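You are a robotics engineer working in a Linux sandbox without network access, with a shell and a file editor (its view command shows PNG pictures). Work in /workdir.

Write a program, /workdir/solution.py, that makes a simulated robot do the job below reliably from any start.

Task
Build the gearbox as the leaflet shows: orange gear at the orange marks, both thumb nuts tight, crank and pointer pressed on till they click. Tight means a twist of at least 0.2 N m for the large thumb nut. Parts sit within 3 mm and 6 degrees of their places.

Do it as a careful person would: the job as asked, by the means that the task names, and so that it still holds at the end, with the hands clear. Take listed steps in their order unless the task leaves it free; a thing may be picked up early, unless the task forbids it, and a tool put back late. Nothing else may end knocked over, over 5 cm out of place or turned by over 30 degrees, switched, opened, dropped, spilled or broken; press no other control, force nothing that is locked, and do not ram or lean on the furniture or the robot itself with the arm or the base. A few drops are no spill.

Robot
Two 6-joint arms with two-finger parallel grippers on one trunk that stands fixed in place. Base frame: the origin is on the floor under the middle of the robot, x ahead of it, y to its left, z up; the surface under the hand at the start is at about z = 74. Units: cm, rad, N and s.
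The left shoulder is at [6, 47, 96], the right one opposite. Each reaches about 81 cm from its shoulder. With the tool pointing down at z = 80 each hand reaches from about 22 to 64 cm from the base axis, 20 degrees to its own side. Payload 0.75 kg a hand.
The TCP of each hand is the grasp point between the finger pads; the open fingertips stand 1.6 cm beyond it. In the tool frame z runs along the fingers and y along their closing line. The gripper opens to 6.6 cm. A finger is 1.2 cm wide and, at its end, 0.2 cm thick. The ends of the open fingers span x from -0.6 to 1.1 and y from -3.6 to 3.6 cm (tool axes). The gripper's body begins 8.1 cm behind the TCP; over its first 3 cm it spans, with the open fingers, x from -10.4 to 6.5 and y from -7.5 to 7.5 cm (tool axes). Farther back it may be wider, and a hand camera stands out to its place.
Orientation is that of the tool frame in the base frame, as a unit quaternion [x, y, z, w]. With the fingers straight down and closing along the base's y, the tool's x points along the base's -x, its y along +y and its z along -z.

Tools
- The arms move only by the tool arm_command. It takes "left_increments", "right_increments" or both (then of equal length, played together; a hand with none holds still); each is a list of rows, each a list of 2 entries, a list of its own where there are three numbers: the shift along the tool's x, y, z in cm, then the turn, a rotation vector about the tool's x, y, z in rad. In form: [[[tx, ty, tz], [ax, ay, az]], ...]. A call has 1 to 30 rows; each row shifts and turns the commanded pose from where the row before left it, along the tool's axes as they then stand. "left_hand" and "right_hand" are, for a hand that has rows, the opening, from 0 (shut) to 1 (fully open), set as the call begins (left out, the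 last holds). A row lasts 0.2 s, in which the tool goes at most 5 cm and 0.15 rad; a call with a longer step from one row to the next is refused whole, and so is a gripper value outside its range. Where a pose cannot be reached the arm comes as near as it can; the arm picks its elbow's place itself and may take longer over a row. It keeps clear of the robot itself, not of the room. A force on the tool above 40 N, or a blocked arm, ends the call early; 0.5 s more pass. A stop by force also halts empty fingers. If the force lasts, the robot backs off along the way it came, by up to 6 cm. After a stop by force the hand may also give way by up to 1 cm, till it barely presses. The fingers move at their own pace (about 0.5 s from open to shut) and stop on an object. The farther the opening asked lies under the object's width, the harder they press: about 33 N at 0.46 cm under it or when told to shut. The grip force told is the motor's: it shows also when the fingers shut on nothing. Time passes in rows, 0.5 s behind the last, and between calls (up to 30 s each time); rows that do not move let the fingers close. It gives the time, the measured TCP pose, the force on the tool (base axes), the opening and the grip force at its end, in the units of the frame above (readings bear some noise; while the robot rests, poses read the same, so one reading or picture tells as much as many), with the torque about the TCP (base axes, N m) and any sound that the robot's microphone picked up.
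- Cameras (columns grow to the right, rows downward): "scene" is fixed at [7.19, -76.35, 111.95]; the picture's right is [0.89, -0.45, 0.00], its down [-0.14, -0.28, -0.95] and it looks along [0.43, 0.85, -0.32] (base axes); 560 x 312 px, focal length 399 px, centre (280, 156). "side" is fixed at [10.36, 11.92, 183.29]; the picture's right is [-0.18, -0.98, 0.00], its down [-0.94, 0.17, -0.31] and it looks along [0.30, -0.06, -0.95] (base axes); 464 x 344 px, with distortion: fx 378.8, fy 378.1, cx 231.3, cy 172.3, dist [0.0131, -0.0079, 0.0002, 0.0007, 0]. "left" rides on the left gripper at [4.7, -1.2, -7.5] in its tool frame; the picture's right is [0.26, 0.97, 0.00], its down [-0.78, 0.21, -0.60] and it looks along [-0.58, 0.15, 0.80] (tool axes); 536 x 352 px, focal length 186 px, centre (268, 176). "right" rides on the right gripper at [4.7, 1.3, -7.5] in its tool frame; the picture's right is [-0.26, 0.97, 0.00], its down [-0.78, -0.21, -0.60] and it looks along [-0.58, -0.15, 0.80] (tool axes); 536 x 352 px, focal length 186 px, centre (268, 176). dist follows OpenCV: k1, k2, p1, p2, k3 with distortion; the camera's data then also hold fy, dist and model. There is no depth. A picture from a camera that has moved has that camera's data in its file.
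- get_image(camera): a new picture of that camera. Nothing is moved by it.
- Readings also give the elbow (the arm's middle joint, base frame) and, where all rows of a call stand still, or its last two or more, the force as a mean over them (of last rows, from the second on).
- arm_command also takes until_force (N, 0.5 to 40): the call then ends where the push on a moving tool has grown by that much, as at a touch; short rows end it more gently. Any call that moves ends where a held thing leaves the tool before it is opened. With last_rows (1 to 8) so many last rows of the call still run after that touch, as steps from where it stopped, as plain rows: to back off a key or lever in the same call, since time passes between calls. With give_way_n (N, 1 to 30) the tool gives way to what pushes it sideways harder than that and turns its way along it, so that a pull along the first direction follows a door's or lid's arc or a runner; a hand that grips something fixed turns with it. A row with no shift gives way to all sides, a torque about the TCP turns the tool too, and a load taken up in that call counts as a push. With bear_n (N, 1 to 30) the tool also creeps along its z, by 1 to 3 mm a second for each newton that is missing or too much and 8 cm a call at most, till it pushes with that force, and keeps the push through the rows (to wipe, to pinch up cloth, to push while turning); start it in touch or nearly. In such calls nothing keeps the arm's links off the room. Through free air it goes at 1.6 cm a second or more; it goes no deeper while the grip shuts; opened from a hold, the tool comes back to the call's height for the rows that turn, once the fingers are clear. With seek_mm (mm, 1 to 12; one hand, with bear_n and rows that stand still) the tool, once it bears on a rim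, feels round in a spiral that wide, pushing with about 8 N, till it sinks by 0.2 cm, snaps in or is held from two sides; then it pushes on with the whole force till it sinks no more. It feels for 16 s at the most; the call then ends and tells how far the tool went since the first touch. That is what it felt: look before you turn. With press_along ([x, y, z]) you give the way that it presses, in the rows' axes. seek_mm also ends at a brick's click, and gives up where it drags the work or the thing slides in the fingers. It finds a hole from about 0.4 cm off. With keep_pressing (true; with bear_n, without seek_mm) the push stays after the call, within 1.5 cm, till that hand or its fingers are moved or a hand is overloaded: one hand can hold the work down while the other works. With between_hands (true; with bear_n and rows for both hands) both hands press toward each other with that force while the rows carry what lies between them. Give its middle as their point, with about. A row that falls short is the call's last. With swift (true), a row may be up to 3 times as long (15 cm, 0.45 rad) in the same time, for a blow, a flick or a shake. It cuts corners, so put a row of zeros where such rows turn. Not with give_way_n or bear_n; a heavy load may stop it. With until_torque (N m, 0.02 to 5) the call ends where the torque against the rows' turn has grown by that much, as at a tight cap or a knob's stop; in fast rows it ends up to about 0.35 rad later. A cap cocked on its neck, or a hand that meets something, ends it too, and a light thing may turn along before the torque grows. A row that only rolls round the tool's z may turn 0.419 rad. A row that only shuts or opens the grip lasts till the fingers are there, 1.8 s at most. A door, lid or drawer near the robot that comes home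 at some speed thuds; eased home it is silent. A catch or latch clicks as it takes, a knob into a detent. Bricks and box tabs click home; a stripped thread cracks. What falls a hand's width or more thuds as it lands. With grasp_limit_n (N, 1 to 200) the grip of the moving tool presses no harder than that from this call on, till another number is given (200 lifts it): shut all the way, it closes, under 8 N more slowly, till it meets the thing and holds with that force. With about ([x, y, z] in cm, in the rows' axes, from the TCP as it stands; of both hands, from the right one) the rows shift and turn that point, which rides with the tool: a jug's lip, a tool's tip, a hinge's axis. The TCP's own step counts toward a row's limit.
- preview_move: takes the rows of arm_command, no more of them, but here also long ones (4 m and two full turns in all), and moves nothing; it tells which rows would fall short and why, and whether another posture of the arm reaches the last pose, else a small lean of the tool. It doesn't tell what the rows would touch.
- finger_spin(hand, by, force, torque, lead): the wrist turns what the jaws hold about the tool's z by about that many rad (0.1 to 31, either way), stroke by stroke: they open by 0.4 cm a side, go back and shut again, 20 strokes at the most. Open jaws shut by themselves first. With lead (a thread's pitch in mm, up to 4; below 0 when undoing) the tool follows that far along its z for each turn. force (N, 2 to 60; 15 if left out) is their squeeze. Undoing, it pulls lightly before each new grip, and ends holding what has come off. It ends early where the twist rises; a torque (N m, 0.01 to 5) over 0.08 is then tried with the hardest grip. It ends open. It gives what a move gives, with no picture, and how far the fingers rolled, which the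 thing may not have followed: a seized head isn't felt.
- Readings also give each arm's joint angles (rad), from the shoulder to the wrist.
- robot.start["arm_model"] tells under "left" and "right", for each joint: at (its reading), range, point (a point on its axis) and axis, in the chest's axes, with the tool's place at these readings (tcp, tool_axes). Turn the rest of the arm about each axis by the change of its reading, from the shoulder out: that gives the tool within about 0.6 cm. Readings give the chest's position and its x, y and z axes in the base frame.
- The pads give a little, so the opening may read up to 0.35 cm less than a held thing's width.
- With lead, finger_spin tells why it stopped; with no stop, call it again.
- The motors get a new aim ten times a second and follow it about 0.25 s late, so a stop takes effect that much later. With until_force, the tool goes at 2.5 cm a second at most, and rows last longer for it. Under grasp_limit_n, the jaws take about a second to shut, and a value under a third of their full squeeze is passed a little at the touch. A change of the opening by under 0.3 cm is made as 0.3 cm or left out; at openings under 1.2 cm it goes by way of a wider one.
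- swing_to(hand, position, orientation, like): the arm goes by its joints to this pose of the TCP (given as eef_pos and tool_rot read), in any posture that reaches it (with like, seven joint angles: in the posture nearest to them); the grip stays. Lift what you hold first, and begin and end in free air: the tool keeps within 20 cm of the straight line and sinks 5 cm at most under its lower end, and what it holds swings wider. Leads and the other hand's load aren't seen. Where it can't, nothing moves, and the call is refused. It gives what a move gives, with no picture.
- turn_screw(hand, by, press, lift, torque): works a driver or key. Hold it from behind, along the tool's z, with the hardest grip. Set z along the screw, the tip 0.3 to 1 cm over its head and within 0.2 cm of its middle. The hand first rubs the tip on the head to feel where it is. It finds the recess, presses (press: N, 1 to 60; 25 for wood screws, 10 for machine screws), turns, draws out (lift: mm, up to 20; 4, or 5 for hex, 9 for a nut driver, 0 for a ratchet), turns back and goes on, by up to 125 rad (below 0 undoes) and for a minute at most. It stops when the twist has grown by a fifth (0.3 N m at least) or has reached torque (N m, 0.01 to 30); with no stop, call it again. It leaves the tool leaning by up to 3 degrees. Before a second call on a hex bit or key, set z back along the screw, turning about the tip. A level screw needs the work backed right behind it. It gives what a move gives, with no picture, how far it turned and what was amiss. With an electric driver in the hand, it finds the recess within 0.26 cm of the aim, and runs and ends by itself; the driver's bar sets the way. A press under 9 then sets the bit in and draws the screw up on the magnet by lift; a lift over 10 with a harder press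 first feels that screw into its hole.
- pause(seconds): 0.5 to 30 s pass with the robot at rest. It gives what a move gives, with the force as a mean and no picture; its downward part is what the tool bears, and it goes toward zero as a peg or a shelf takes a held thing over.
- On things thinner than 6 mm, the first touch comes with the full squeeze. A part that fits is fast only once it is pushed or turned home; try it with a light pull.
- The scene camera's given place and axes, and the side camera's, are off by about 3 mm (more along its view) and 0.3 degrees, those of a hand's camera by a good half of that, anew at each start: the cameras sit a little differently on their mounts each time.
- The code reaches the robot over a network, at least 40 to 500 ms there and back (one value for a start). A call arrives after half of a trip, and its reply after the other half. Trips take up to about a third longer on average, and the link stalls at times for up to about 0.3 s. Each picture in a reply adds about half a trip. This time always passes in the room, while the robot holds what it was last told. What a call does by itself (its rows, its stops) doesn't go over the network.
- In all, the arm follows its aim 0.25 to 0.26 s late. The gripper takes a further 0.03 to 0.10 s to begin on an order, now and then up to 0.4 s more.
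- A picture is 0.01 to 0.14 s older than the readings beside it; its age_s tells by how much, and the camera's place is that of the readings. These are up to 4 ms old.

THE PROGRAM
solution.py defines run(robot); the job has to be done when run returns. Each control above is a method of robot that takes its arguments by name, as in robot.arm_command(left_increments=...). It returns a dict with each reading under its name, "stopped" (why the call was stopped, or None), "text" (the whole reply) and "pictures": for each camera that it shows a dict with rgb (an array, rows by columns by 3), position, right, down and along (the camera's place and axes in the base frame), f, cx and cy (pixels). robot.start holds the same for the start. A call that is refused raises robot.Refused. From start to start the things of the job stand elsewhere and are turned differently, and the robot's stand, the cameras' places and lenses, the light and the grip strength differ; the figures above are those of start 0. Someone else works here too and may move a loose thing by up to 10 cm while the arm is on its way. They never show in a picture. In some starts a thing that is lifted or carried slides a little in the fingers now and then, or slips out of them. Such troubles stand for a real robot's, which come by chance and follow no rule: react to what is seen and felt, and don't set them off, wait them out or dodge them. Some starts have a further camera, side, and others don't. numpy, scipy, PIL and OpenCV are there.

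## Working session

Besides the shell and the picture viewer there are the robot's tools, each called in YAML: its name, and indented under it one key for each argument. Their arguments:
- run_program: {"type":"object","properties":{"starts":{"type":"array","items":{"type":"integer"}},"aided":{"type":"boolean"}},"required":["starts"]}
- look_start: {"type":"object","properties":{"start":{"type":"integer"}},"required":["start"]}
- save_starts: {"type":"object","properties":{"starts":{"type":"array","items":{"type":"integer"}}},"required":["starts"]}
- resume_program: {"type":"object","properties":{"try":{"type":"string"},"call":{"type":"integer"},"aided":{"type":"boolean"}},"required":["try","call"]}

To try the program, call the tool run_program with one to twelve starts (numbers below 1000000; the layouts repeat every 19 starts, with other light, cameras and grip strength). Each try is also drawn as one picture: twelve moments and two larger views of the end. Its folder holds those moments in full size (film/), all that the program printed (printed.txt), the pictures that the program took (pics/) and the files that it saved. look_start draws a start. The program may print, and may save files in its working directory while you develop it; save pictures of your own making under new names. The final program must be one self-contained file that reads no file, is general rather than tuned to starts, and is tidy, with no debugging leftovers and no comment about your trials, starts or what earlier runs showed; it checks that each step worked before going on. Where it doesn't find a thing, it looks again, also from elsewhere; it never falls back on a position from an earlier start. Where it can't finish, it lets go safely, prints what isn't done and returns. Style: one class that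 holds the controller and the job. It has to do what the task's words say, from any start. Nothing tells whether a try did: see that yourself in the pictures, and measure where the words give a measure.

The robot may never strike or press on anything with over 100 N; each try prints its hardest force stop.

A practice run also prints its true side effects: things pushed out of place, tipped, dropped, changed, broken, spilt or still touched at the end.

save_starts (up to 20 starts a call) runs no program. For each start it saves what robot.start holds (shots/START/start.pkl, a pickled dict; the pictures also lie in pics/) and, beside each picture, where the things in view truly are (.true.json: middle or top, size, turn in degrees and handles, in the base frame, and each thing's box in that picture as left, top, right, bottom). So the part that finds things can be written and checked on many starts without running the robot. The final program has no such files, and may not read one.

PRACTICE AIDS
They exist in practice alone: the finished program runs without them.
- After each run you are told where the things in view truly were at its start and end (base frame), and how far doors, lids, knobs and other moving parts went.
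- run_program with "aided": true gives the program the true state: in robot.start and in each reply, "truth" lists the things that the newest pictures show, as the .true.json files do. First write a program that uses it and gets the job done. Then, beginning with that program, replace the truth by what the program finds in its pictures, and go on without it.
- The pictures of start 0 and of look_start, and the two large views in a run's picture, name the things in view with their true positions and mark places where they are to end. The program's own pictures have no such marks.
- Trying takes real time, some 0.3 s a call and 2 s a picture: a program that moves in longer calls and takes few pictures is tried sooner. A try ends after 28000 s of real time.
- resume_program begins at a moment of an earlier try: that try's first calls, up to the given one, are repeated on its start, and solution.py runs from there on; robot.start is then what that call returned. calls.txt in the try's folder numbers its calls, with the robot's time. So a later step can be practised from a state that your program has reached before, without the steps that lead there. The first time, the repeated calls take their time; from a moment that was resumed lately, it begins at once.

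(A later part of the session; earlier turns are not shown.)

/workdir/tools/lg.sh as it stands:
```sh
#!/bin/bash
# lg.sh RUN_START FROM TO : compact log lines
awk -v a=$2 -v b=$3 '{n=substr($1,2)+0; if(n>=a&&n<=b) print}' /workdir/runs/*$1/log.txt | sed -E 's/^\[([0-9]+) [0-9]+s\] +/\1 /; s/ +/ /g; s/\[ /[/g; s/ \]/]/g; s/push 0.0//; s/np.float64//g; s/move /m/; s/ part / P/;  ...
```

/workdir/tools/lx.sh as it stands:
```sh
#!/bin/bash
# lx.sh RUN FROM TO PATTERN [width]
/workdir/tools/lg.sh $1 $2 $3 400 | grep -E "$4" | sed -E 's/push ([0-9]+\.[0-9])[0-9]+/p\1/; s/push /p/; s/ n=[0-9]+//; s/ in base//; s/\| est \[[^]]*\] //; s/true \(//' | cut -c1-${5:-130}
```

run_program:
  starts: [104,105,106,107,108,109,110,111,112,113,114,115]
  aided: true

```text
start 104: the program ran to its end; ended at 1855 s after 1041 calls; force stops 0; side effects: none; picture: runs/039_start104/film.png
truly, at the start (base frame, cm): gearbox base middle [45.4, -6.2, 79.0], turned -87.0 degrees; orange gear shaft middle [55.5, 16.7, 79.0], turned -62.0 degrees; blue gear shaft middle [34.4, -2.0, 77.8], turned 96.0 degrees; yellow gear shaft middle [33.2, 23.2, 77.8], turned -67.0 degrees; green gear shaft middle [42.8, 40.7, 78.6], turned -139.0 degrees; red-sealed bearing middle [49.6, -23.3, 75.3], turned -92.0 degrees; red-sealed bearing middle [49.4, -28.3, 75.3], turned -92.0 degrees; red-sealed bearing middle [49.3, -33.2, 75.3], turned -92.0 degrees; red-sealed bearing middle [49.2, -38.2, 75.3], turned -92.0 degrees; red-sealed bearing middle [43.4, -23.1, 75.3], turned -92.0 degrees; red-sealed bearing middle [43.2, -28.1, 75.3], turned -92.0 degrees; red-sealed bearing middle [43.1, -33.1, 75.3], turned -92.0 degrees; red-sealed bearing middle [43.0, -38.1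, 75.3], turned -92.0 degrees; bearing bridge middle [55.6, -33.4, 75.8], turned -92.0 degrees; pillar sleeve middle [51.2, 28.1, 76.9], turned -70.0 degrees; pillar sleeve middle [51.6, 42.2, 76.5], turned -120.0 degrees
truly, at the end (base frame, cm): gearbox base middle [45.0, -6.4, 79.0], turned -88.0 degrees; orange gear shaft middle [44.7, -0.3, 79.7], turned -72.0 degrees; blue gear shaft middle [44.9, -4.3, 78.9], turned 85.0 degrees; yellow gear shaft middle [45.1, -8.3, 78.8], turned -18.0 degrees; green gear shaft middle [45.2, -12.3, 79.7], turned -87.0 degrees; red-sealed bearing middle [44.9, -4.4, 76.0], turned -135.0 degrees; red-sealed bearing middle [45.2, -12.3, 76.0], turned 176.0 degrees; red-sealed bearing middle [44.9, -4.3, 82.0], turned -101.0 degrees; red-sealed bearing middle [45.2, -12.3, 82.0], turned -102.0 degrees; red-sealed bearing middle [44.8, -0.4, 76.0], turned -65.0 degrees; red-sealed bearing middle [45.1, -8.3, 76.0], turned -135.0 degrees; red-sealed bearing middle [44.7, -0.3, 82.0], turned -99.0 degrees; red-sealed bearing middle [45.0, -8.3, 82.0], turned -82.0 degrees; bearing bridge middle [45.0, -6.3, 81.6], turned -88.0 degrees; pillar sleeve middle [44.6, 3.9, 78.6], turned -109.0 degrees; pillar sleeve middle [45.4, -16.6, 78.6], turned -162.0 degrees
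[] calls 124 cpu 19 missing [] leaflet True
Setback: the thumb nut slipped out of the fingers; trying again.
FAILED step 18                                  ~~~~~~~~~~~~~~~~~~~~~~~~~~^~
ValueError: matmul: Input operand 1 does not have enough dimensions (has 0, gufunc core with signature (n?,k),(k,m?)->(n?,m?) requires 1)

start 105: the program ran to its end; ended at 1035 s after 547 calls; force stops 0; side effects: none; picture: runs/039_start105/film.png
truly, at the start (base frame, cm): gearbox base middle [44.8, 14.1, 79.0], turned -83.0 degrees; orange gear shaft middle [60.9, 50.9, 78.6], turned 21.0 degrees; blue gear shaft middle [69.3, 46.1, 77.8], turned -61.0 degrees; yellow gear shaft middle [34.6, 46.7, 77.8], turned -68.0 degrees; green gear shaft middle [32.2, 56.6, 78.6], turned 143.0 degrees; red-sealed bearing middle [48.8, -3.4, 75.3], turned -87.0 degrees; red-sealed bearing middle [49.0, -8.3, 75.3], turned -87.0 degrees; red-sealed bearing middle [49.2, -13.3, 75.3], turned -87.0 degrees; red-sealed bearing middle [49.5, -18.3, 75.3], turned -87.0 degrees; red-sealed bearing middle [42.6, -3.6, 75.3], turned -87.0 degrees; red-sealed bearing middle [42.8, -8.6, 75.3], turned -87.0 degrees; red-sealed bearing middle [43.1, -13.6, 75.3], turned -87.0 degrees; red-sealed bearing middle [43.3, -18.6, 75.3], turned -87.0 degrees; bearing bridge middle [55.5, -13.0, 75.8], turned -87.0 degrees; pillar sleeve middle [33.5, 19.3, 76.5], turned -11.0 degrees; pillar sleeve middle [54.0, 15.2, 76.5], turned 14.0 degrees
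truly, at the end (base frame, cm): gearbox base middle [44.7, 14.1, 79.0], turned -83.0 degrees; orange gear shaft middle [44.0, 20.0, 79.7], turned -34.0 degrees; blue gear shaft middle [44.4, 16.1, 78.9], turned -107.0 degrees; yellow gear shaft middle [44.9, 12.2, 78.9], turned -103.0 degrees; green gear shaft middle [45.5, 8.0, 79.7], turned 74.0 degrees; red-sealed bearing middle [44.5, 16.1, 76.1], turned -6.0 degrees; red-sealed bearing middle [45.0, 12.1, 76.1], turned 4.0 degrees; red-sealed bearing middle [49.3, -13.3, 75.3], turned -87.0 degrees; red-sealed bearing middle [49.5, -18.3, 75.3], turned -87.0 degrees; red-sealed bearing middle [44.0, 20.1, 76.1], turned 12.0 degrees; red-sealed bearing middle [45.5, 8.1, 76.1], turned -139.0 degrees; red-sealed bearing middle [43.1, -13.6, 75.3], turned -87.0 degrees; red-sealed bearing middle [43.3, -18.6, 75.3], turned -87.0 degrees; bearing bridge middle [55.6, -13.0, 75.8], turned -87.0 degrees; pillar sleeve middle [43.5, 24.3, 78.6], turned -20.0 degrees; pillar sleeve middle [45.9, 4.0, 78.6], turned -6.0 degrees
[] calls 118 cpu 21 missing [] leaflet True
Setback: the bearing slipped out of the fingers; trying again.
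Setback: the fingers missed the bearing; trying again.
FAILED step 10 f.tumble(part)
    ~~~~~~~~~~~^^^^^^
  File "/tmp/gb.py", line 1789, in tumble
    raise Unfinished(f'the {part.name} cannot be taken as it lies')
gb.Unfinished: the bridge cannot be taken as it lies

start 106: the program ran to its end; ended at 2041 s after 1247 calls; force stops 0; side effects: none; picture: runs/039_start106/film.png
truly, at the start (base frame, cm): gearbox base middle [53.9, 9.4, 79.0], turned -105.0 degrees; orange gear shaft middle [55.9, 55.4, 78.6], turned 139.0 degrees; blue gear shaft middle [58.4, 31.7, 78.2], turned 176.0 degrees; yellow gear shaft middle [44.2, 58.9, 77.8], turned 17.0 degrees; green gear shaft middle [39.1, 29.0, 78.6], turned 130.0 degrees; red-sealed bearing middle [54.0, -8.5, 75.3], turned -90.0 degrees; red-sealed bearing middle [54.0, -13.5, 75.3], turned -90.0 degrees; red-sealed bearing middle [54.0, -18.5, 75.3], turned -90.0 degrees; red-sealed bearing middle [54.0, -23.5, 75.3], turned -90.0 degrees; red-sealed bearing middle [47.8, -8.5, 75.3], turned -90.0 degrees; red-sealed bearing middle [47.8, -13.5, 75.3], turned -90.0 degrees; red-sealed bearing middle [47.8, -18.5, 75.3], turned -90.0 degrees; red-sealed bearing middle [47.8, -23.5, 75.3], turned -90.0 degrees; bearing bridge middle [60.3, -18.5, 75.8], turned -90.0 degrees; pillar sleeve middle [40.1, 20.5, 76.5], turned 83.0 degrees; pillar sleeve middle [41.5, 7.4, 76.5], turned -7.0 degrees
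truly, at the end (base frame, cm): gearbox base middle [53.8, 9.3, 79.0], turned -104.0 degrees; orange gear shaft middle [55.2, 15.2, 79.7], turned 85.0 degrees; blue gear shaft middle [54.3, 11.3, 78.8], turned 172.0 degrees; yellow gear shaft middle [53.3, 7.4, 78.8], turned -51.0 degrees; green gear shaft middle [52.4, 3.5, 79.7], turned 86.0 degrees; red-sealed bearing middle [54.3, 11.3, 76.0], turned -42.0 degrees; red-sealed bearing middle [52.4, 3.5, 76.0], turned -96.0 degrees; red-sealed bearing middle [55.2, 15.2, 82.0], turned -37.0 degrees; red-sealed bearing middle [54.3, 11.3, 82.0], turned -76.0 degrees; red-sealed bearing middle [55.3, 15.1, 76.0], turned -48.0 degrees; red-sealed bearing middle [53.3, 7.4, 76.0], turned 31.0 degrees; red-sealed bearing middle [52.3, 3.5, 82.0], turned 2.0 degrees; red-sealed bearing middle [53.3, 7.4, 82.0], turned -12.0 degrees; bearing bridge middle [53.8, 9.4, 81.6], turned -104.0 degrees; pillar sleeve middle [56.3, 19.2, 78.6], turned 82.0 degrees; pillar sleeve middle [51.3, -0.6, 78.6], turned -20.0 degrees
[] calls 126 cpu 22 missing [] leaflet True
Setback: the fingers missed the bearing; trying again.
Setback: the bearing is not where it was; trying again.
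Setback: the bearing is not where it was; trying again.
Setback: the thumb nut is not where it was; trying again.
FAILED step 17 .tumble(part)
    ~~~~~~~~~~~^^^^^^
  File "/tmp/gb.py", line 1789, in tumble
    raise Unfinished(f'the {part.name} cannot be taken as it lies')
gb.Unfinished: the pointer cannot be taken as it lies

start 107: the program ran to its end; ended at 1827 s after 1130 calls; force stops 1, the hardest at 43 N; side effects: none; picture: runs/039_start107/film.png
truly, at the start (base frame, cm): gearbox base middle [52.0, 5.0, 79.0], turned -90.0 degrees; orange gear shaft middle [68.6, 33.5, 78.6], turned 12.0 degrees; blue gear shaft middle [62.3, 14.6, 77.8], turned 53.0 degrees; yellow gear shaft middle [54.9, 27.2, 78.2], turned 92.0 degrees; green gear shaft middle [36.5, 25.6, 78.6], turned -31.0 degrees; red-sealed bearing middle [55.4, -13.8, 75.3], turned -93.0 degrees; red-sealed bearing middle [55.1, -18.8, 75.3], turned -93.0 degrees; red-sealed bearing middle [54.8, -23.8, 75.3], turned -93.0 degrees; red-sealed bearing middle [54.5, -28.8, 75.3], turned -93.0 degrees; red-sealed bearing middle [49.2, -13.5, 75.3], turned -93.0 degrees; red-sealed bearing middle [48.9, -18.5, 75.3], turned -93.0 degrees; red-sealed bearing middle [48.6, -23.5, 75.3], turned -93.0 degrees; red-sealed bearing middle [48.3, -28.4, 75.3], turned -93.0 degrees; bearing bridge middle [61.1, -24.2, 75.8], turned -93.0 degrees; pillar sleeve middle [36.0, 10.3, 76.5], turned -104.0 degrees; pillar sleeve middle [50.8, 53.1, 76.5], turned -132.0 degrees
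truly, at the end (base frame, cm): gearbox base middle [51.9, 5.1, 79.0], turned -89.0 degrees; orange gear shaft middle [51.8, 11.1, 79.6], turned -10.0 degrees; blue gear shaft middle [51.8, 7.1, 78.8], turned 22.0 degrees; yellow gear shaft middle [51.9, 3.1, 78.9], turned 75.0 degrees; green gear shaft middle [52.2, -1.0, 79.7], turned -79.0 degrees; red-sealed bearing middle [51.8, 11.1, 76.0], turned -22.0 degrees; red-sealed bearing middle [51.9, -0.9, 76.0], turned -87.0 degrees; red-sealed bearing middle [51.8, 7.1, 82.0], turned -36.0 degrees; red-sealed bearing middle [51.1, -0.9, 82.9], turned -122.0 degrees; red-sealed bearing middle [51.8, 7.1, 76.0], turned -38.0 degrees; red-sealed bearing middle [51.9, 3.1, 76.0], turned -38.0 degrees; red-sealed bearing middle [51.8, 11.1, 82.0], turned -15.0 degrees; red-sealed bearing middle [51.9, 3.1, 82.0], turned -151.0 degrees; bearing bridge middle [51.9, 5.1, 81.6], turned -89.0 degrees; pillar sleeve middle [51.7, 15.3, 78.6], turned -100.0 degrees; pillar sleeve middle [52.0, -5.1, 78.6], turned 155.0 degrees
[] calls 123 cpu 21 missing [] leaflet True
Setback: the bearing is not where it was; trying again.
Setback: the bearing is not where it was; trying again.
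FAILED step 14  False
                        ~~~~~~~~~~~~^^^^^^^^^^^^^^^^^^^^^^^
  File "/tmp/gb.py", line 2051, in pick_up
    raise Unfinished(f'no {parts[0].name} was found')
gb.Unfinished: no bearing was found

start 108: the program ran to its end; ended at 2252 s after 1084 calls; force stops 0; side effects: none; picture: runs/039_start108/film.png
truly, at the start (base frame, cm): gearbox base middle [43.8, -5.6, 79.0], turned -83.0 degrees; orange gear shaft middle [49.9, 27.5, 79.0], turned 162.0 degrees; blue gear shaft middle [27.9, 31.0, 77.8], turned 91.0 degrees; yellow gear shaft middle [48.6, 42.0, 77.8], turned 123.0 degrees; green gear shaft middle [32.2, 42.4, 78.6], turned 155.0 degrees; red-sealed bearing middle [46.4, -24.5, 75.3], turned -100.0 degrees; red-sealed bearing middle [45.5, -29.4, 75.3], turned -100.0 degrees; red-sealed bearing middle [44.6, -34.4, 75.3], turned -100.0 degrees; red-sealed bearing middle [43.7, -39.3, 75.3], turned -100.0 degrees; red-sealed bearing middle [40.3, -23.4, 75.3], turned -100.0 degrees; red-sealed bearing middle [39.4, -28.3, 75.3], turned -100.0 degrees; red-sealed bearing middle [38.5, -33.3, 75.3], turned -100.0 degrees; red-sealed bearing middle [37.6, -38.2, 75.3], turned -100.0 degrees; bearing bridge middle [50.8, -35.5, 75.8], turned -100.0 degrees; pillar sleeve middle [22.2, 22.2, 76.5], turned 88.0 degrees; pillar sleeve middle [30.1, 20.1, 76.5], turned -60.0 degrees
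truly, at the end (base frame, cm): gearbox base middle [43.8, -5.5, 79.0], turned -83.0 degrees; orange gear shaft middle [43.0, 0.5, 79.7], turned 152.0 degrees; blue gear shaft middle [43.5, -3.5, 78.8], turned -109.0 degrees; yellow gear shaft middle [44.0, -7.5, 78.8], turned 25.0 degrees; green gear shaft middle [44.5, -11.4, 79.7], turned 32.0 degrees; red-sealed bearing middle [43.5, -3.5, 76.0], turned -119.0 degrees; red-sealed bearing middle [44.5, -11.4, 76.0], turned 170.0 degrees; red-sealed bearing middle [43.5, -3.5, 82.0], turned -90.0 degrees; red-sealed bearing middle [44.5, -11.4, 82.0], turned -95.0 degrees; red-sealed bearing middle [43.1, 0.5, 76.0], turned -19.0 degrees; red-sealed bearing middle [44.0, -7.5, 76.0], turned -144.0 degrees; red-sealed bearing middle [43.1, 0.5, 82.0], turned 21.0 degrees; red-sealed bearing middle [44.0, -7.5, 82.0], turned -90.0 degrees; bearing bridge middle [43.7, -5.5, 81.6], turned -83.0 degrees; pillar sleeve middle [45.0, -15.6, 78.6], turned 175.0 degrees; pillar sleeve middle [42.6, 4.6, 78.6], turned -56.0 degrees
['MISSING pillar sleeve [22.2, 22.2, 76.5] t0'] calls 119 cpu 20 missing [] leaflet True
Setback: the blue gear is not where it was; trying again.
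Setback: the sleeve is not where it was; trying again.
Setback: the sleeve is not where it was; trying again.
Setback: the sleeve is not where it was; trying again.
Setback: the sleeve is not where it was; trying again.
Setback: the sleeve is not where it was; trying again.

start 109: the program ran to its end; ended at 2019 s after 1222 calls; force stops 0; side effects: none; picture: runs/039_start109/film.png
truly, at the start (base frame, cm): gearbox base middle [44.6, 3.6, 79.0], turned -87.0 degrees; orange gear shaft middle [41.7, 23.2, 79.0], turned 36.0 degrees; blue gear shaft middle [52.5, 32.5, 78.2], turned 34.0 degrees; yellow gear shaft middle [28.6, 35.2, 77.8], turned -146.0 degrees; green gear shaft middle [44.9, 51.3, 78.6], turned -15.0 degrees; red-sealed bearing middle [45.4, -14.2, 75.3], turned -90.0 degrees; red-sealed bearing middle [45.4, -19.2, 75.3], turned -90.0 degrees; red-sealed bearing middle [45.4, -24.2, 75.3], turned -90.0 degrees; red-sealed bearing middle [45.4, -29.2, 75.3], turned -90.0 degrees; red-sealed bearing middle [39.2, -14.2, 75.3], turned -90.0 degrees; red-sealed bearing middle [39.2, -19.2, 75.3], turned -90.0 degrees; red-sealed bearing middle [39.2, -24.2, 75.3], turned -90.0 degrees; red-sealed bearing middle [39.2, -29.2, 75.3], turned -90.0 degrees; bearing bridge middle [51.7, -24.2, 75.8], turned -90.0 degrees; pillar sleeve middle [28.9, 2.5, 76.5], turned -16.0 degrees; pillar sleeve middle [57.0, 39.7, 76.5], turned 91.0 degrees
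truly, at the end (base frame, cm): gearbox base middle [43.9, 2.9, 79.0], turned -88.0 degrees; orange gear shaft middle [43.6, 8.9, 79.7], turned 31.0 degrees; blue gear shaft middle [43.8, 5.0, 78.8], turned 7.0 degrees; yellow gear shaft middle [44.0, 1.0, 78.9], turned 147.0 degrees; green gear shaft middle [44.1, -3.0, 79.7], turned -111.0 degrees; red-sealed bearing middle [43.7, 8.9, 76.0], turned -109.0 degrees; red-sealed bearing middle [44.0, 1.0, 76.0], turned -117.0 degrees; red-sealed bearing middle [43.6, 9.0, 82.0], turned -6.0 degrees; red-sealed bearing middle [43.9, 1.0, 82.0], turned -134.0 degrees; red-sealed bearing middle [43.8, 5.0, 76.0], turned -120.0 degrees; red-sealed bearing middle [44.1, -3.0, 76.0], turned 141.0 degrees; red-sealed bearing middle [43.8, 5.0, 82.1], turned -146.0 degrees; red-sealed bearing middle [44.1, -3.1, 82.0], turned -160.0 degrees; bearing bridge middle [43.8, 2.9, 81.6], turned -88.0 degrees; pillar sleeve middle [43.5, 13.1, 78.6], turned 2.0 degrees; pillar sleeve middle [44.3, -7.3, 78.6], turned -70.0 degrees
[] calls 118 cpu 19 missing [] leaflet True
Setback: the bearing slipped out of the fingers; trying again.
Setback: the sleeve did not go down its stud; trying again.
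Setback: the sleeve did not go down its stud; trying again.
Setback: the sleeve did not go down its stud; trying again.
FAILED step 16 umble(part)
    ~~~~~~~~~~~^^^^^^
  File "/tmp/gb.py", line 1789, in tumble
    raise Unfinished(f'the {part.name} cannot be taken as it lies')
gb.Unfinished: the thumb nut cannot be taken as it lies

start 110: the program ran to its end; ended at 2118 s after 1254 calls; force stops 0; side effects: none; picture: runs/039_start110/film.png
truly, at the start (base frame, cm): gearbox base middle [49.0, 3.7, 79.0], turned -95.0 degrees; orange gear shaft middle [68.1, 45.7, 78.6], turned 47.0 degrees; blue gear shaft middle [33.5, 0.4, 77.8], turned -43.0 degrees; yellow gear shaft middle [58.0, 53.4, 77.8], turned -59.0 degrees; green gear shaft middle [63.9, 33.7, 78.6], turned -120.0 degrees; red-sealed bearing middle [49.0, -13.5, 75.3], turned -90.0 degrees; red-sealed bearing middle [49.0, -18.5, 75.3], turned -90.0 degrees; red-sealed bearing middle [49.0, -23.5, 75.3], turned -90.0 degrees; red-sealed bearing middle [49.0, -28.5, 75.3], turned -90.0 degrees; red-sealed bearing middle [42.8, -13.5, 75.3], turned -90.0 degrees; red-sealed bearing middle [42.8, -18.5, 75.3], turned -90.0 degrees; red-sealed bearing middle [42.8, -23.5, 75.3], turned -90.0 degrees; red-sealed bearing middle [42.8, -28.5, 75.3], turned -90.0 degrees; bearing bridge middle [55.3, -23.5, 75.8], turned -90.0 degrees; pillar sleeve middle [34.7, 9.0, 76.5], turned 105.0 degrees; pillar sleeve middle [40.1, 43.0, 76.9], turned -161.0 degrees
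truly, at the end (base frame, cm): gearbox base middle [48.3, 3.5, 79.0], turned -96.0 degrees; orange gear shaft middle [49.0, 9.4, 79.6], turned 36.0 degrees; blue gear shaft middle [48.5, 5.5, 78.9], turned -28.0 degrees; yellow gear shaft middle [48.1, 1.5, 78.8], turned -127.0 degrees; green gear shaft middle [47.6, -2.5, 79.7], turned -149.0 degrees; red-sealed bearing middle [49.0, 9.4, 76.0], turned -31.0 degrees; red-sealed bearing middle [48.1, 1.5, 76.0], turned -72.0 degrees; red-sealed bearing middle [49.0, 9.4, 82.0], turned -11.0 degrees; red-sealed bearing middle [48.1, 1.5, 82.0], turned -1.0 degrees; red-sealed bearing middle [48.5, 5.5, 76.0], turned -136.0 degrees; red-sealed bearing middle [47.7, -2.5, 76.0], turned -71.0 degrees; red-sealed bearing middle [48.5, 5.5, 82.0], turned -13.0 degrees; red-sealed bearing middle [47.6, -2.5, 82.0], turned -17.0 degrees; bearing bridge middle [48.3, 3.5, 81.6], turned -97.0 degrees; pillar sleeve middle [49.5, 13.6, 78.6], turned 100.0 degrees; pillar sleeve middle [47.1, -6.7, 78.6], turned 179.0 degrees
['OFF orange gear shaft [ 0.8 -0.8  0.1] tilt 1/0', 'OFF yellow gear shaft [ 0.8 -0.6  0.1] tilt 0/0', 'OFF green gear shaft [ 0.8 -0.7  0. ] tilt 0/0'] calls 116 cpu 20 missing [] leaflet True
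Setback: the bearing slipped out of the fingers; trying again.
Setback: the bearing slipped out of the fingers; trying again.

start 111: the program ran to its end; ended at 2447 s after 1322 calls; force stops 0; side effects: none; picture: runs/039_start111/film.png
truly, at the start (base frame, cm): gearbox base middle [47.2, 10.9, 79.0], turned -88.0 degrees; orange gear shaft middle [39.5, 54.7, 78.6], turned 49.0 degrees; blue gear shaft middle [32.0, 7.6, 77.8], turned 114.0 degrees; yellow gear shaft middle [67.3, 44.7, 77.8], turned -50.0 degrees; green gear shaft middle [57.5, 36.8, 79.0], turned -112.0 degrees; red-sealed bearing middle [49.9, -8.9, 75.3], turned -87.0 degrees; red-sealed bearing middle [50.1, -13.9, 75.3], turned -87.0 degrees; red-sealed bearing middle [50.4, -18.9, 75.3], turned -87.0 degrees; red-sealed bearing middle [50.7, -23.9, 75.3], turned -87.0 degrees; red-sealed bearing middle [43.7, -9.3, 75.3], turned -87.0 degrees; red-sealed bearing middle [44.0, -14.3, 75.3], turned -87.0 degrees; red-sealed bearing middle [44.2, -19.3, 75.3], turned -87.0 degrees; red-sealed bearing middle [44.5, -24.3, 75.3], turned -87.0 degrees; bearing bridge middle [56.7, -18.6, 75.8], turned -87.0 degrees; pillar sleeve middle [35.6, 39.3, 76.5], turned -48.0 degrees; pillar sleeve middle [50.8, 31.0, 76.9], turned 124.0 degrees
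truly, at the end (base frame, cm): gearbox base middle [46.5, 10.8, 79.0], turned -89.0 degrees; orange gear shaft middle [46.4, 16.8, 79.7], turned -27.0 degrees; blue gear shaft middle [46.5, 12.8, 78.8], turned 179.0 degrees; yellow gear shaft middle [46.5, 8.9, 78.8], turned -83.0 degrees; green gear shaft middle [46.6, 4.8, 79.6], turned -158.0 degrees; red-sealed bearing middle [46.5, 12.8, 76.0], turned -36.0 degrees; red-sealed bearing middle [46.5, 8.9, 76.0], turned -145.0 degrees; red-sealed bearing middle [46.4, 16.8, 82.0], turned -20.0 degrees; red-sealed bearing middle [46.5, 8.9, 82.1], turned 20.0 degrees; red-sealed bearing middle [46.4, 16.8, 76.0], turned -8.0 degrees; red-sealed bearing middle [46.6, 4.8, 76.0], turned -65.0 degrees; red-sealed bearing middle [46.4, 12.8, 82.0], turned 39.0 degrees; red-sealed bearing middle [46.5, 4.8, 82.0], turned -5.0 degrees; bearing bridge middle [46.4, 10.9, 81.6], turned -89.0 degrees; pillar sleeve middle [46.6, 0.7, 78.6], turned 151.0 degrees; pillar sleeve middle [46.3, 21.1, 78.6], turned 93.0 degrees
[] calls 119 cpu 18 missing [] leaflet True
Setback: the bearing is not where it was; trying again.
Setback: the blue gear is not where it was; trying again.
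Setback: the bridge did not go over the studs; trying again.
Setback: the bearing is not where it was; trying again.

start 112: the program ran to its end; ended at 2097 s after 1260 calls; force stops 0; side effects: none; picture: runs/039_start112/film.png
truly, at the start (base frame, cm): gearbox base middle [49.0, 4.5, 79.0], turned -98.0 degrees; orange gear shaft middle [35.1, 12.6, 78.6], turned 132.0 degrees; blue gear shaft middle [52.1, 39.9, 78.2], turned 77.0 degrees; yellow gear shaft middle [47.3, 56.0, 77.8], turned 152.0 degrees; green gear shaft middle [31.2, 3.5, 78.6], turned -69.0 degrees; red-sealed bearing middle [49.2, -13.1, 75.3], turned -91.0 degrees; red-sealed bearing middle [49.1, -18.1, 75.3], turned -91.0 degrees; red-sealed bearing middle [49.1, -23.1, 75.3], turned -91.0 degrees; red-sealed bearing middle [49.0, -28.1, 75.3], turned -91.0 degrees; red-sealed bearing middle [43.0, -13.0, 75.3], turned -91.0 degrees; red-sealed bearing middle [42.9, -18.0, 75.3], turned -91.0 degrees; red-sealed bearing middle [42.9, -23.0, 75.3], turned -91.0 degrees; red-sealed bearing middle [42.8, -28.0, 75.3], turned -91.0 degrees; bearing bridge middle [55.4, -23.1, 75.8], turned -91.0 degrees; pillar sleeve middle [45.5, 43.0, 76.9], turned 69.0 degrees; pillar sleeve middle [40.2, 43.0, 76.9], turned -31.0 degrees
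truly, at the end (base frame, cm): gearbox base middle [47.0, 4.7, 79.0], turned -101.0 degrees; orange gear shaft middle [48.1, 10.6, 79.6], turned 157.0 degrees; blue gear shaft middle [47.4, 6.7, 78.8], turned 26.0 degrees; yellow gear shaft middle [46.6, 2.8, 78.8], turned 85.0 degrees; green gear shaft middle [45.9, -1.2, 79.6], turned -71.0 degrees; red-sealed bearing middle [48.1, 10.6, 76.0], turned 44.0 degrees; red-sealed bearing middle [46.6, 2.8, 76.0], turned -77.0 degrees; red-sealed bearing middle [48.1, 10.6, 82.0], turned -29.0 degrees; red-sealed bearing middle [46.6, 2.8, 82.0], turned -20.0 degrees; red-sealed bearing middle [47.4, 6.7, 76.0], turned 36.0 degrees; red-sealed bearing middle [45.9, -1.2, 76.0], turned -81.0 degrees; red-sealed bearing middle [47.4, 6.7, 82.0], turned -19.0 degrees; red-sealed bearing middle [45.9, -1.2, 82.0], turned -22.0 degrees; bearing bridge middle [47.0, 4.7, 81.6], turned -101.0 degrees; pillar sleeve middle [48.9, 14.8, 78.6], turned 18.0 degrees; pillar sleeve middle [45.0, -5.3, 78.6], turned -89.0 degrees
[] calls 115 cpu 19 missing [] leaflet True
Setback: the bearing is not where it was; trying again.
Setback: the bearing is not where it was; trying again.
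Setback: the green gear is not where it was; trying again.
Setback: the bearing is not where it was; trying again.
FAILED step 17 .tumble(part)
    ~~~~~~~~~~~^^^^^^
  File "/tmp/gb.py", line 1789, in tumble
    raise Unfinished(f'the {part.name} cannot be taken as it lies')
gb.Unfinished: the pointer cannot be taken as it lies

start 113: the program ran to its end; ended at 1834 s after 1023 calls; force stops 0; side effects: none; picture: runs/039_start113/film.png
truly, at the start (base frame, cm): gearbox base middle [49.0, 1.0, 79.0], turned -91.0 degrees; orange gear shaft middle [57.0, 20.4, 79.0], turned -75.0 degrees; blue gear shaft middle [29.9, 46.7, 77.8], turned -11.0 degrees; yellow gear shaft middle [64.7, 34.6, 77.8], turned 177.0 degrees; green gear shaft middle [32.7, 28.5, 78.6], turned -13.0 degrees; red-sealed bearing middle [49.8, -18.2, 75.3], turned -94.0 degrees; red-sealed bearing middle [49.5, -23.2, 75.3], turned -94.0 degrees; red-sealed bearing middle [49.2, -28.2, 75.3], turned -94.0 degrees; red-sealed bearing middle [48.9, -33.2, 75.3], turned -94.0 degrees; red-sealed bearing middle [43.6, -17.8, 75.3], turned -94.0 degrees; red-sealed bearing middle [43.3, -22.8, 75.3], turned -94.0 degrees; red-sealed bearing middle [43.0, -27.8, 75.3], turned -94.0 degrees; red-sealed bearing middle [42.7, -32.8, 75.3], turned -94.0 degrees; bearing bridge middle [55.5, -28.6, 75.8], turned -94.0 degrees; pillar sleeve middle [60.1, 49.2, 76.5], turned 179.0 degrees; pillar sleeve middle [53.0, 22.0, 76.9], turned -155.0 degrees
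truly, at the end (base frame, cm): gearbox base middle [49.0, 1.1, 79.0], turned -90.0 degrees; orange gear shaft middle [49.0, 7.0, 79.6], turned -72.0 degrees; blue gear shaft middle [49.0, 3.1, 78.8], turned 16.0 degrees; yellow gear shaft middle [49.0, -0.9, 78.9], turned 140.0 degrees; green gear shaft middle [49.0, -4.9, 79.6], turned 33.0 degrees; red-sealed bearing middle [49.0, 7.0, 76.0], turned -97.0 degrees; red-sealed bearing middle [49.0, -0.9, 76.1], turned -91.0 degrees; red-sealed bearing middle [49.0, 7.1, 82.0], turned -13.0 degrees; red-sealed bearing middle [49.0, -0.9, 82.0], turned -144.0 degrees; red-sealed bearing middle [49.0, 3.1, 76.0], turned -159.0 degrees; red-sealed bearing middle [49.0, -4.9, 76.0], turned 180.0 degrees; red-sealed bearing middle [49.0, 3.1, 82.0], turned -140.0 degrees; red-sealed bearing middle [49.0, -4.9, 82.0], turned -112.0 degrees; bearing bridge middle [49.0, 1.1, 81.6], turned -90.0 degrees; pillar sleeve middle [49.0, -9.1, 78.6], turned 131.0 degrees; pillar sleeve middle [49.0, 11.3, 78.6], turned 170.0 degrees
[] calls 118 cpu 20 missing [] leaflet True
Setback: the bearing slipped out of the fingers; trying again.
FAILED step 17 .tumble(part)
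    ~~~~~~~~~~~^^^^^^
  File "/tmp/gb.py", line 1789, in tumble
    raise Unfinished(f'the {part.name} cannot be taken as it lies')
gb.Unfinished: the pointer cannot be taken as it lies

start 114: the program ran to its end; ended at 2202 s after 1198 calls; force stops 0; side effects: none; picture: runs/039_start114/film.png
truly, at the start (base frame, cm): gearbox base middle [43.4, 4.3, 79.0], turned -82.0 degrees; orange gear shaft middle [53.8, 17.0, 78.6], turned -172.0 degrees; blue gear shaft middle [28.2, 33.2, 77.8], turned 149.0 degrees; yellow gear shaft middle [67.5, 39.3, 77.8], turned -1.0 degrees; green gear shaft middle [47.7, 30.5, 77.4], turned -33.0 degrees; red-sealed bearing middle [45.3, -13.8, 75.3], turned -94.0 degrees; red-sealed bearing middle [44.9, -18.8, 75.3], turned -94.0 degrees; red-sealed bearing middle [44.6, -23.7, 75.3], turned -94.0 degrees; red-sealed bearing middle [44.2, -28.7, 75.3], turned -94.0 degrees; red-sealed bearing middle [39.1, -13.3, 75.3], turned -94.0 degrees; red-sealed bearing middle [38.8, -18.3, 75.3], turned -94.0 degrees; red-sealed bearing middle [38.4, -23.3, 75.3], turned -94.0 degrees; red-sealed bearing middle [38.1, -28.3, 75.3], turned -94.0 degrees; bearing bridge middle [50.9, -24.2, 75.8], turned -94.0 degrees; pillar sleeve middle [24.8, 46.7, 76.5], turned 6.0 degrees; pillar sleeve middle [48.1, 36.1, 76.9], turned 104.0 degrees
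truly, at the end (base frame, cm): gearbox base middle [43.9, 4.3, 79.0], turned -79.0 degrees; orange gear shaft middle [42.7, 10.2, 79.7], turned 136.0 degrees; blue gear shaft middle [43.5, 6.3, 78.8], turned -160.0 degrees; yellow gear shaft middle [44.3, 2.4, 78.8], turned -41.0 degrees; green gear shaft middle [45.0, -1.5, 79.7], turned -179.0 degrees; red-sealed bearing middle [43.5, 6.3, 76.0], turned -133.0 degrees; red-sealed bearing middle [44.3, 2.4, 76.0], turned -109.0 degrees; red-sealed bearing middle [43.5, 6.3, 82.0], turned -135.0 degrees; red-sealed bearing middle [44.3, 2.4, 82.0], turned -140.0 degrees; red-sealed bearing middle [42.8, 10.2, 76.0], turned -120.0 degrees; red-sealed bearing middle [45.0, -1.6, 76.0], turned -96.0 degrees; red-sealed bearing middle [42.8, 10.2, 82.0], turned -58.0 degrees; red-sealed bearing middle [45.0, -1.6, 82.0], turned -108.0 degrees; bearing bridge middle [43.9, 4.3, 81.6], turned -79.0 degrees; pillar sleeve middle [45.9, -5.6, 78.6], turned -85.0 degrees; pillar sleeve middle [41.9, 14.4, 78.6], turned 72.0 degrees
[] calls 119 cpu 20 missing [] leaflet True
Setback: the blue gear slipped out of the fingers; trying again.
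Setback: the bearing slipped out of the fingers; trying again.
Setback: the bearing slipped out of the fingers; trying again.
Setback: the bearing is not where it was; trying again.

start 115: the program ran to its end; ended at 2537 s after 1397 calls; force stops 0; side effects: none; picture: runs/039_start115/film.png
truly, at the start (base frame, cm): gearbox base middle [46.0, 6.3, 79.0], turned -82.0 degrees; orange gear shaft middle [61.0, 43.3, 78.6], turned -111.0 degrees; blue gear shaft middle [39.5, 27.3, 78.2], turned -11.0 degrees; yellow gear shaft middle [39.3, 46.4, 77.8], turned 96.0 degrees; green gear shaft middle [63.9, 34.1, 78.6], turned 0.0 degrees; red-sealed bearing middle [44.5, -14.3, 75.3], turned -85.0 degrees; red-sealed bearing middle [44.9, -19.3, 75.3], turned -85.0 degrees; red-sealed bearing middle [45.3, -24.3, 75.3], turned -85.0 degrees; red-sealed bearing middle [45.7, -29.3, 75.3], turned -85.0 degrees; red-sealed bearing middle [38.3, -14.8, 75.3], turned -85.0 degrees; red-sealed bearing middle [38.7, -19.8, 75.3], turned -85.0 degrees; red-sealed bearing middle [39.1, -24.8, 75.3], turned -85.0 degrees; red-sealed bearing middle [39.5, -29.8, 75.3], turned -85.0 degrees; bearing bridge middle [51.6, -23.8, 75.8], turned -85.0 degrees; pillar sleeve middle [28.8, 25.2, 76.5], turned 21.0 degrees; pillar sleeve middle [35.3, 9.0, 76.5], turned 74.0 degrees
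truly, at the end (base frame, cm): gearbox base middle [44.8, 7.3, 79.0], turned -79.0 degrees; orange gear shaft middle [43.7, 13.2, 79.7], turned -168.0 degrees; blue gear shaft middle [44.4, 9.3, 78.9], turned -71.0 degrees; yellow gear shaft middle [45.2, 5.4, 78.8], turned 79.0 degrees; green gear shaft middle [45.9, 1.4, 79.6], turned -38.0 degrees; red-sealed bearing middle [43.7, 13.2, 76.0], turned 72.0 degrees; red-sealed bearing middle [45.2, 5.3, 76.0], turned -56.0 degrees; red-sealed bearing middle [43.7, 13.2, 82.0], turned 5.0 degrees; red-sealed bearing middle [45.2, 5.4, 82.0], turned -16.0 degrees; red-sealed bearing middle [44.5, 9.3, 76.0], turned -9.0 degrees; red-sealed bearing middle [45.9, 1.4, 76.0], turned -75.0 degrees; red-sealed bearing middle [44.5, 9.3, 82.0], turned 25.0 degrees; red-sealed bearing middle [45.9, 1.4, 82.0], turned -3.0 degrees; bearing bridge middle [44.8, 7.3, 81.6], turned -80.0 degrees; pillar sleeve middle [46.6, -2.7, 78.6], turned 28.0 degrees; pillar sleeve middle [43.0, 17.4, 78.6], turned 79.0 degrees
['OFF yellow gear shaft [-0.1  0.3  0. ] tilt 6/14'] calls 114 cpu 17 missing [] leaflet True
Setback: the blue gear is not where it was; trying again.
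```

```bash
cd /workdir; for r in 104 105 106 107 108 109 110 111 112 113 114 115; do echo "== $r"; tools/lx.sh 039_start$r 0 9999 'DONE 1[5-8]|END|snap' 150; done; grep -A22 Traceback runs/039_start104/log.txt | tail -16
```

```text
== 104
811 DONE 15 in 111 calls sup 0.96 thumb nut [-10.18 0 8.11] axis [0.004 -0.002] | true None
937 DONE 16 in 126 calls sup 1.0 thumb nut [10.08 -0.03 8.06] axis [-0.001 0.002] | true None
994 !! arm_command None {'heard': 'snap'} 
999 DONE 17 in 62 calls sup 0.87 pointer [5.96 0.13 9.2] axis [0.021 -0.016] | true None
1041 END []
== 105
547 END []
== 106
1082 DONE 15 in 120 calls sup 0.98 thumb nut [-10.21 -0.1 8.15] axis [0.004 -0.002] | true None
1245 DONE 16 in 163 calls sup 0.98 thumb nut [10.22 -0.07 8.19] axis [-0.002 -0.007] | true None
1247 END []
== 107
1130 END []
== 108
896 DONE 15 in 103 calls sup 0.98 thumb nut [-10.27 -0 7.94] axis [0.002 -0.003] | true None
992 DONE 16 in 96 calls sup 1.0 thumb nut [10.08 0.01 8.2] axis [0 0.001] | true None
1037 !! arm_command None {'heard': 'snap'} 
1043 DONE 17 in 51 calls sup 0.86 pointer [5.92 0.03 9.31] axis [-0.007 0.001] | true None
1076 !! arm_command None {'heard': 'snap'} 
1081 DONE 18 in 38 calls sup 0.8 crank [-6.1 -0.03 9.29] axis [0.015 -0.018] | true None
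1084 END []
== 109
1220 DONE 15 in 121 calls sup 0.98 thumb nut [-10.23 -0.08 8.07] axis [0.004 -0.003] | true None
1222 END []
== 110
1006 DONE 15 in 154 calls sup 0.89 thumb nut [-10.23 -0.16 8.11] axis [0.003 -0.004] | true None
1145 DONE 16 in 139 calls sup 0.87 thumb nut [10.13 -0.18 8.13] axis [0.001 -0.001] | true None
1187 !! arm_command None {'heard': 'snap'} 
1193 DONE 17 in 48 calls sup 0.81 pointer [5.99 -0.01 9.09] axis [0.039 -0.023] | true None
1246 !! arm_command None {'heard': 'snap'} 
1252 DONE 18 in 59 calls sup 0.87 crank [-5.94 -0.08 9.39] axis [-0.016 -0.021] | true None
1254 END ['a thumb nut resists, but the fingers slip on it early']
== 111
1050 DONE 15 in 119 calls sup 0.95 thumb nut [-10.24 -0.08 8.06] axis [0.002 -0.002] | true None
1262 DONE 16 in 212 calls sup 0.93 thumb nut [10.06 0.18 8.09] axis [-0.005 -0.009] | true None
1285 !! arm_command None {'heard': 'snap'} 
1290 DONE 17 in 28 calls sup 0.8 pointer [5.95 0.17 9.13] axis [-0.04 0.012] | true None
1315 !! arm_command None {'heard': 'snap'} 
1320 DONE 18 in 30 calls sup 0.88 crank [-6.09 -0.1 9.24] axis [-0.015 0.006] | true None
1322 END []
== 112
1149 DONE 15 in 159 calls sup 0.96 thumb nut [-10.21 -0.1 8.13] axis [0.004 -0.004] | true None
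1258 DONE 16 in 109 calls sup 0.94 thumb nut [10.09 -0.19 8.11] axis [0.001 -0.002] | true None
1260 END []
== 113
924 DONE 15 in 126 calls sup 0.96 thumb nut [-10.22 -0.09 8.18] axis [0.004 -0.002] | true None
1021 DONE 16 in 97 calls sup 0.89 thumb nut [10.14 -0.08 8.21] axis [0.002 -0] | true None
1023 END []
== 114
991 DONE 15 in 122 calls sup 0.94 thumb nut [-10.23 -0.06 8.09] axis [0.005 -0.004] | true None
1110 DONE 16 in 119 calls sup 0.95 thumb nut [10.03 -0.02 8.22] axis [-0.001 0.003] | true None
1139 !! arm_command None {'heard': 'snap'} 
1144 DONE 17 in 34 calls sup 0.89 pointer [6.08 0.06 9.12] axis [-0.045 -0.029] | true None
1190 !! arm_command None {'heard': 'snap'} 
1195 DONE 18 in 51 calls sup 0.83 crank [-6 -0.07 9.28] axis [-0.011 0.016] | true None
1198 END []
== 115
1157 DONE 15 in 145 calls sup 0.94 thumb nut [-10.2 -0.07 8.06] axis [0.004 -0.003] | true None
1317 DONE 16 in 160 calls sup 0.92 thumb nut [10.23 -0.03 8.18] axis [0.005 -0.001] | true None
1352 !! arm_command None {'heard': 'snap'} 
1357 DONE 17 in 40 calls sup 0.85 pointer [5.97 -0.02 9.23] axis [-0.027 -0.001] | true None
1389 !! arm_command None {'heard': 'snap'} 
1394 DONE 18 in 37 calls sup 0.85 crank [-6.03 -0.07 9.21] axis [-0.017 0.017] | true None
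1397 END ['a thumb nut resists, but the fingers slip on it early']
  File "/tmp/gb.py", line 2018, in fit_cap
    self.start_on_shaft(put, 8.)
    ~~~~~~~~~~~~~~~~~~~^^^^^^^^^
  File "/tmp/gb.py", line 1911, in start_on_shaft
    self.press(put, mouth - .45 if mouth > 2 else .3, most, .1)
    ~~~~~~~~~~^^^^^^^^^^^^^^^^^^^^^^^^^^^^^^^^^^^^^^^^^^^^^^^^^
  File "/workdir/tools/hooks.py", line 89, in press
    finally: s.pressed=None; s.tell(put.part,'PRESSED')
                             ~~~~~~^^^^^^^^^^^^^^^^^^^^
  File "/workdir/tools/hooks.py", line 116, in tell
    t=s.true_of(part); P=s.pose_of(part); B=inverse(s.pose_of(s.base))@P
                                            ~~~~~~~~~~~~~~~~~~~~~~~~~~^~
ValueError: matmul: Input operand 1 does not have enough dimensions (has 0, gufunc core with signature (n?,k),(k,m?)->(n?,m?) requires 1)

[1038 1847s]   move l n=5 err [-1.1 -0.2 -1.6] F [-1. -1. -2.] push 0.0 
[1040 1854s]   move l n=25 err [-1.4 -0.2 -0.9] F [ 2. -1.  1.] push 0.0 
```

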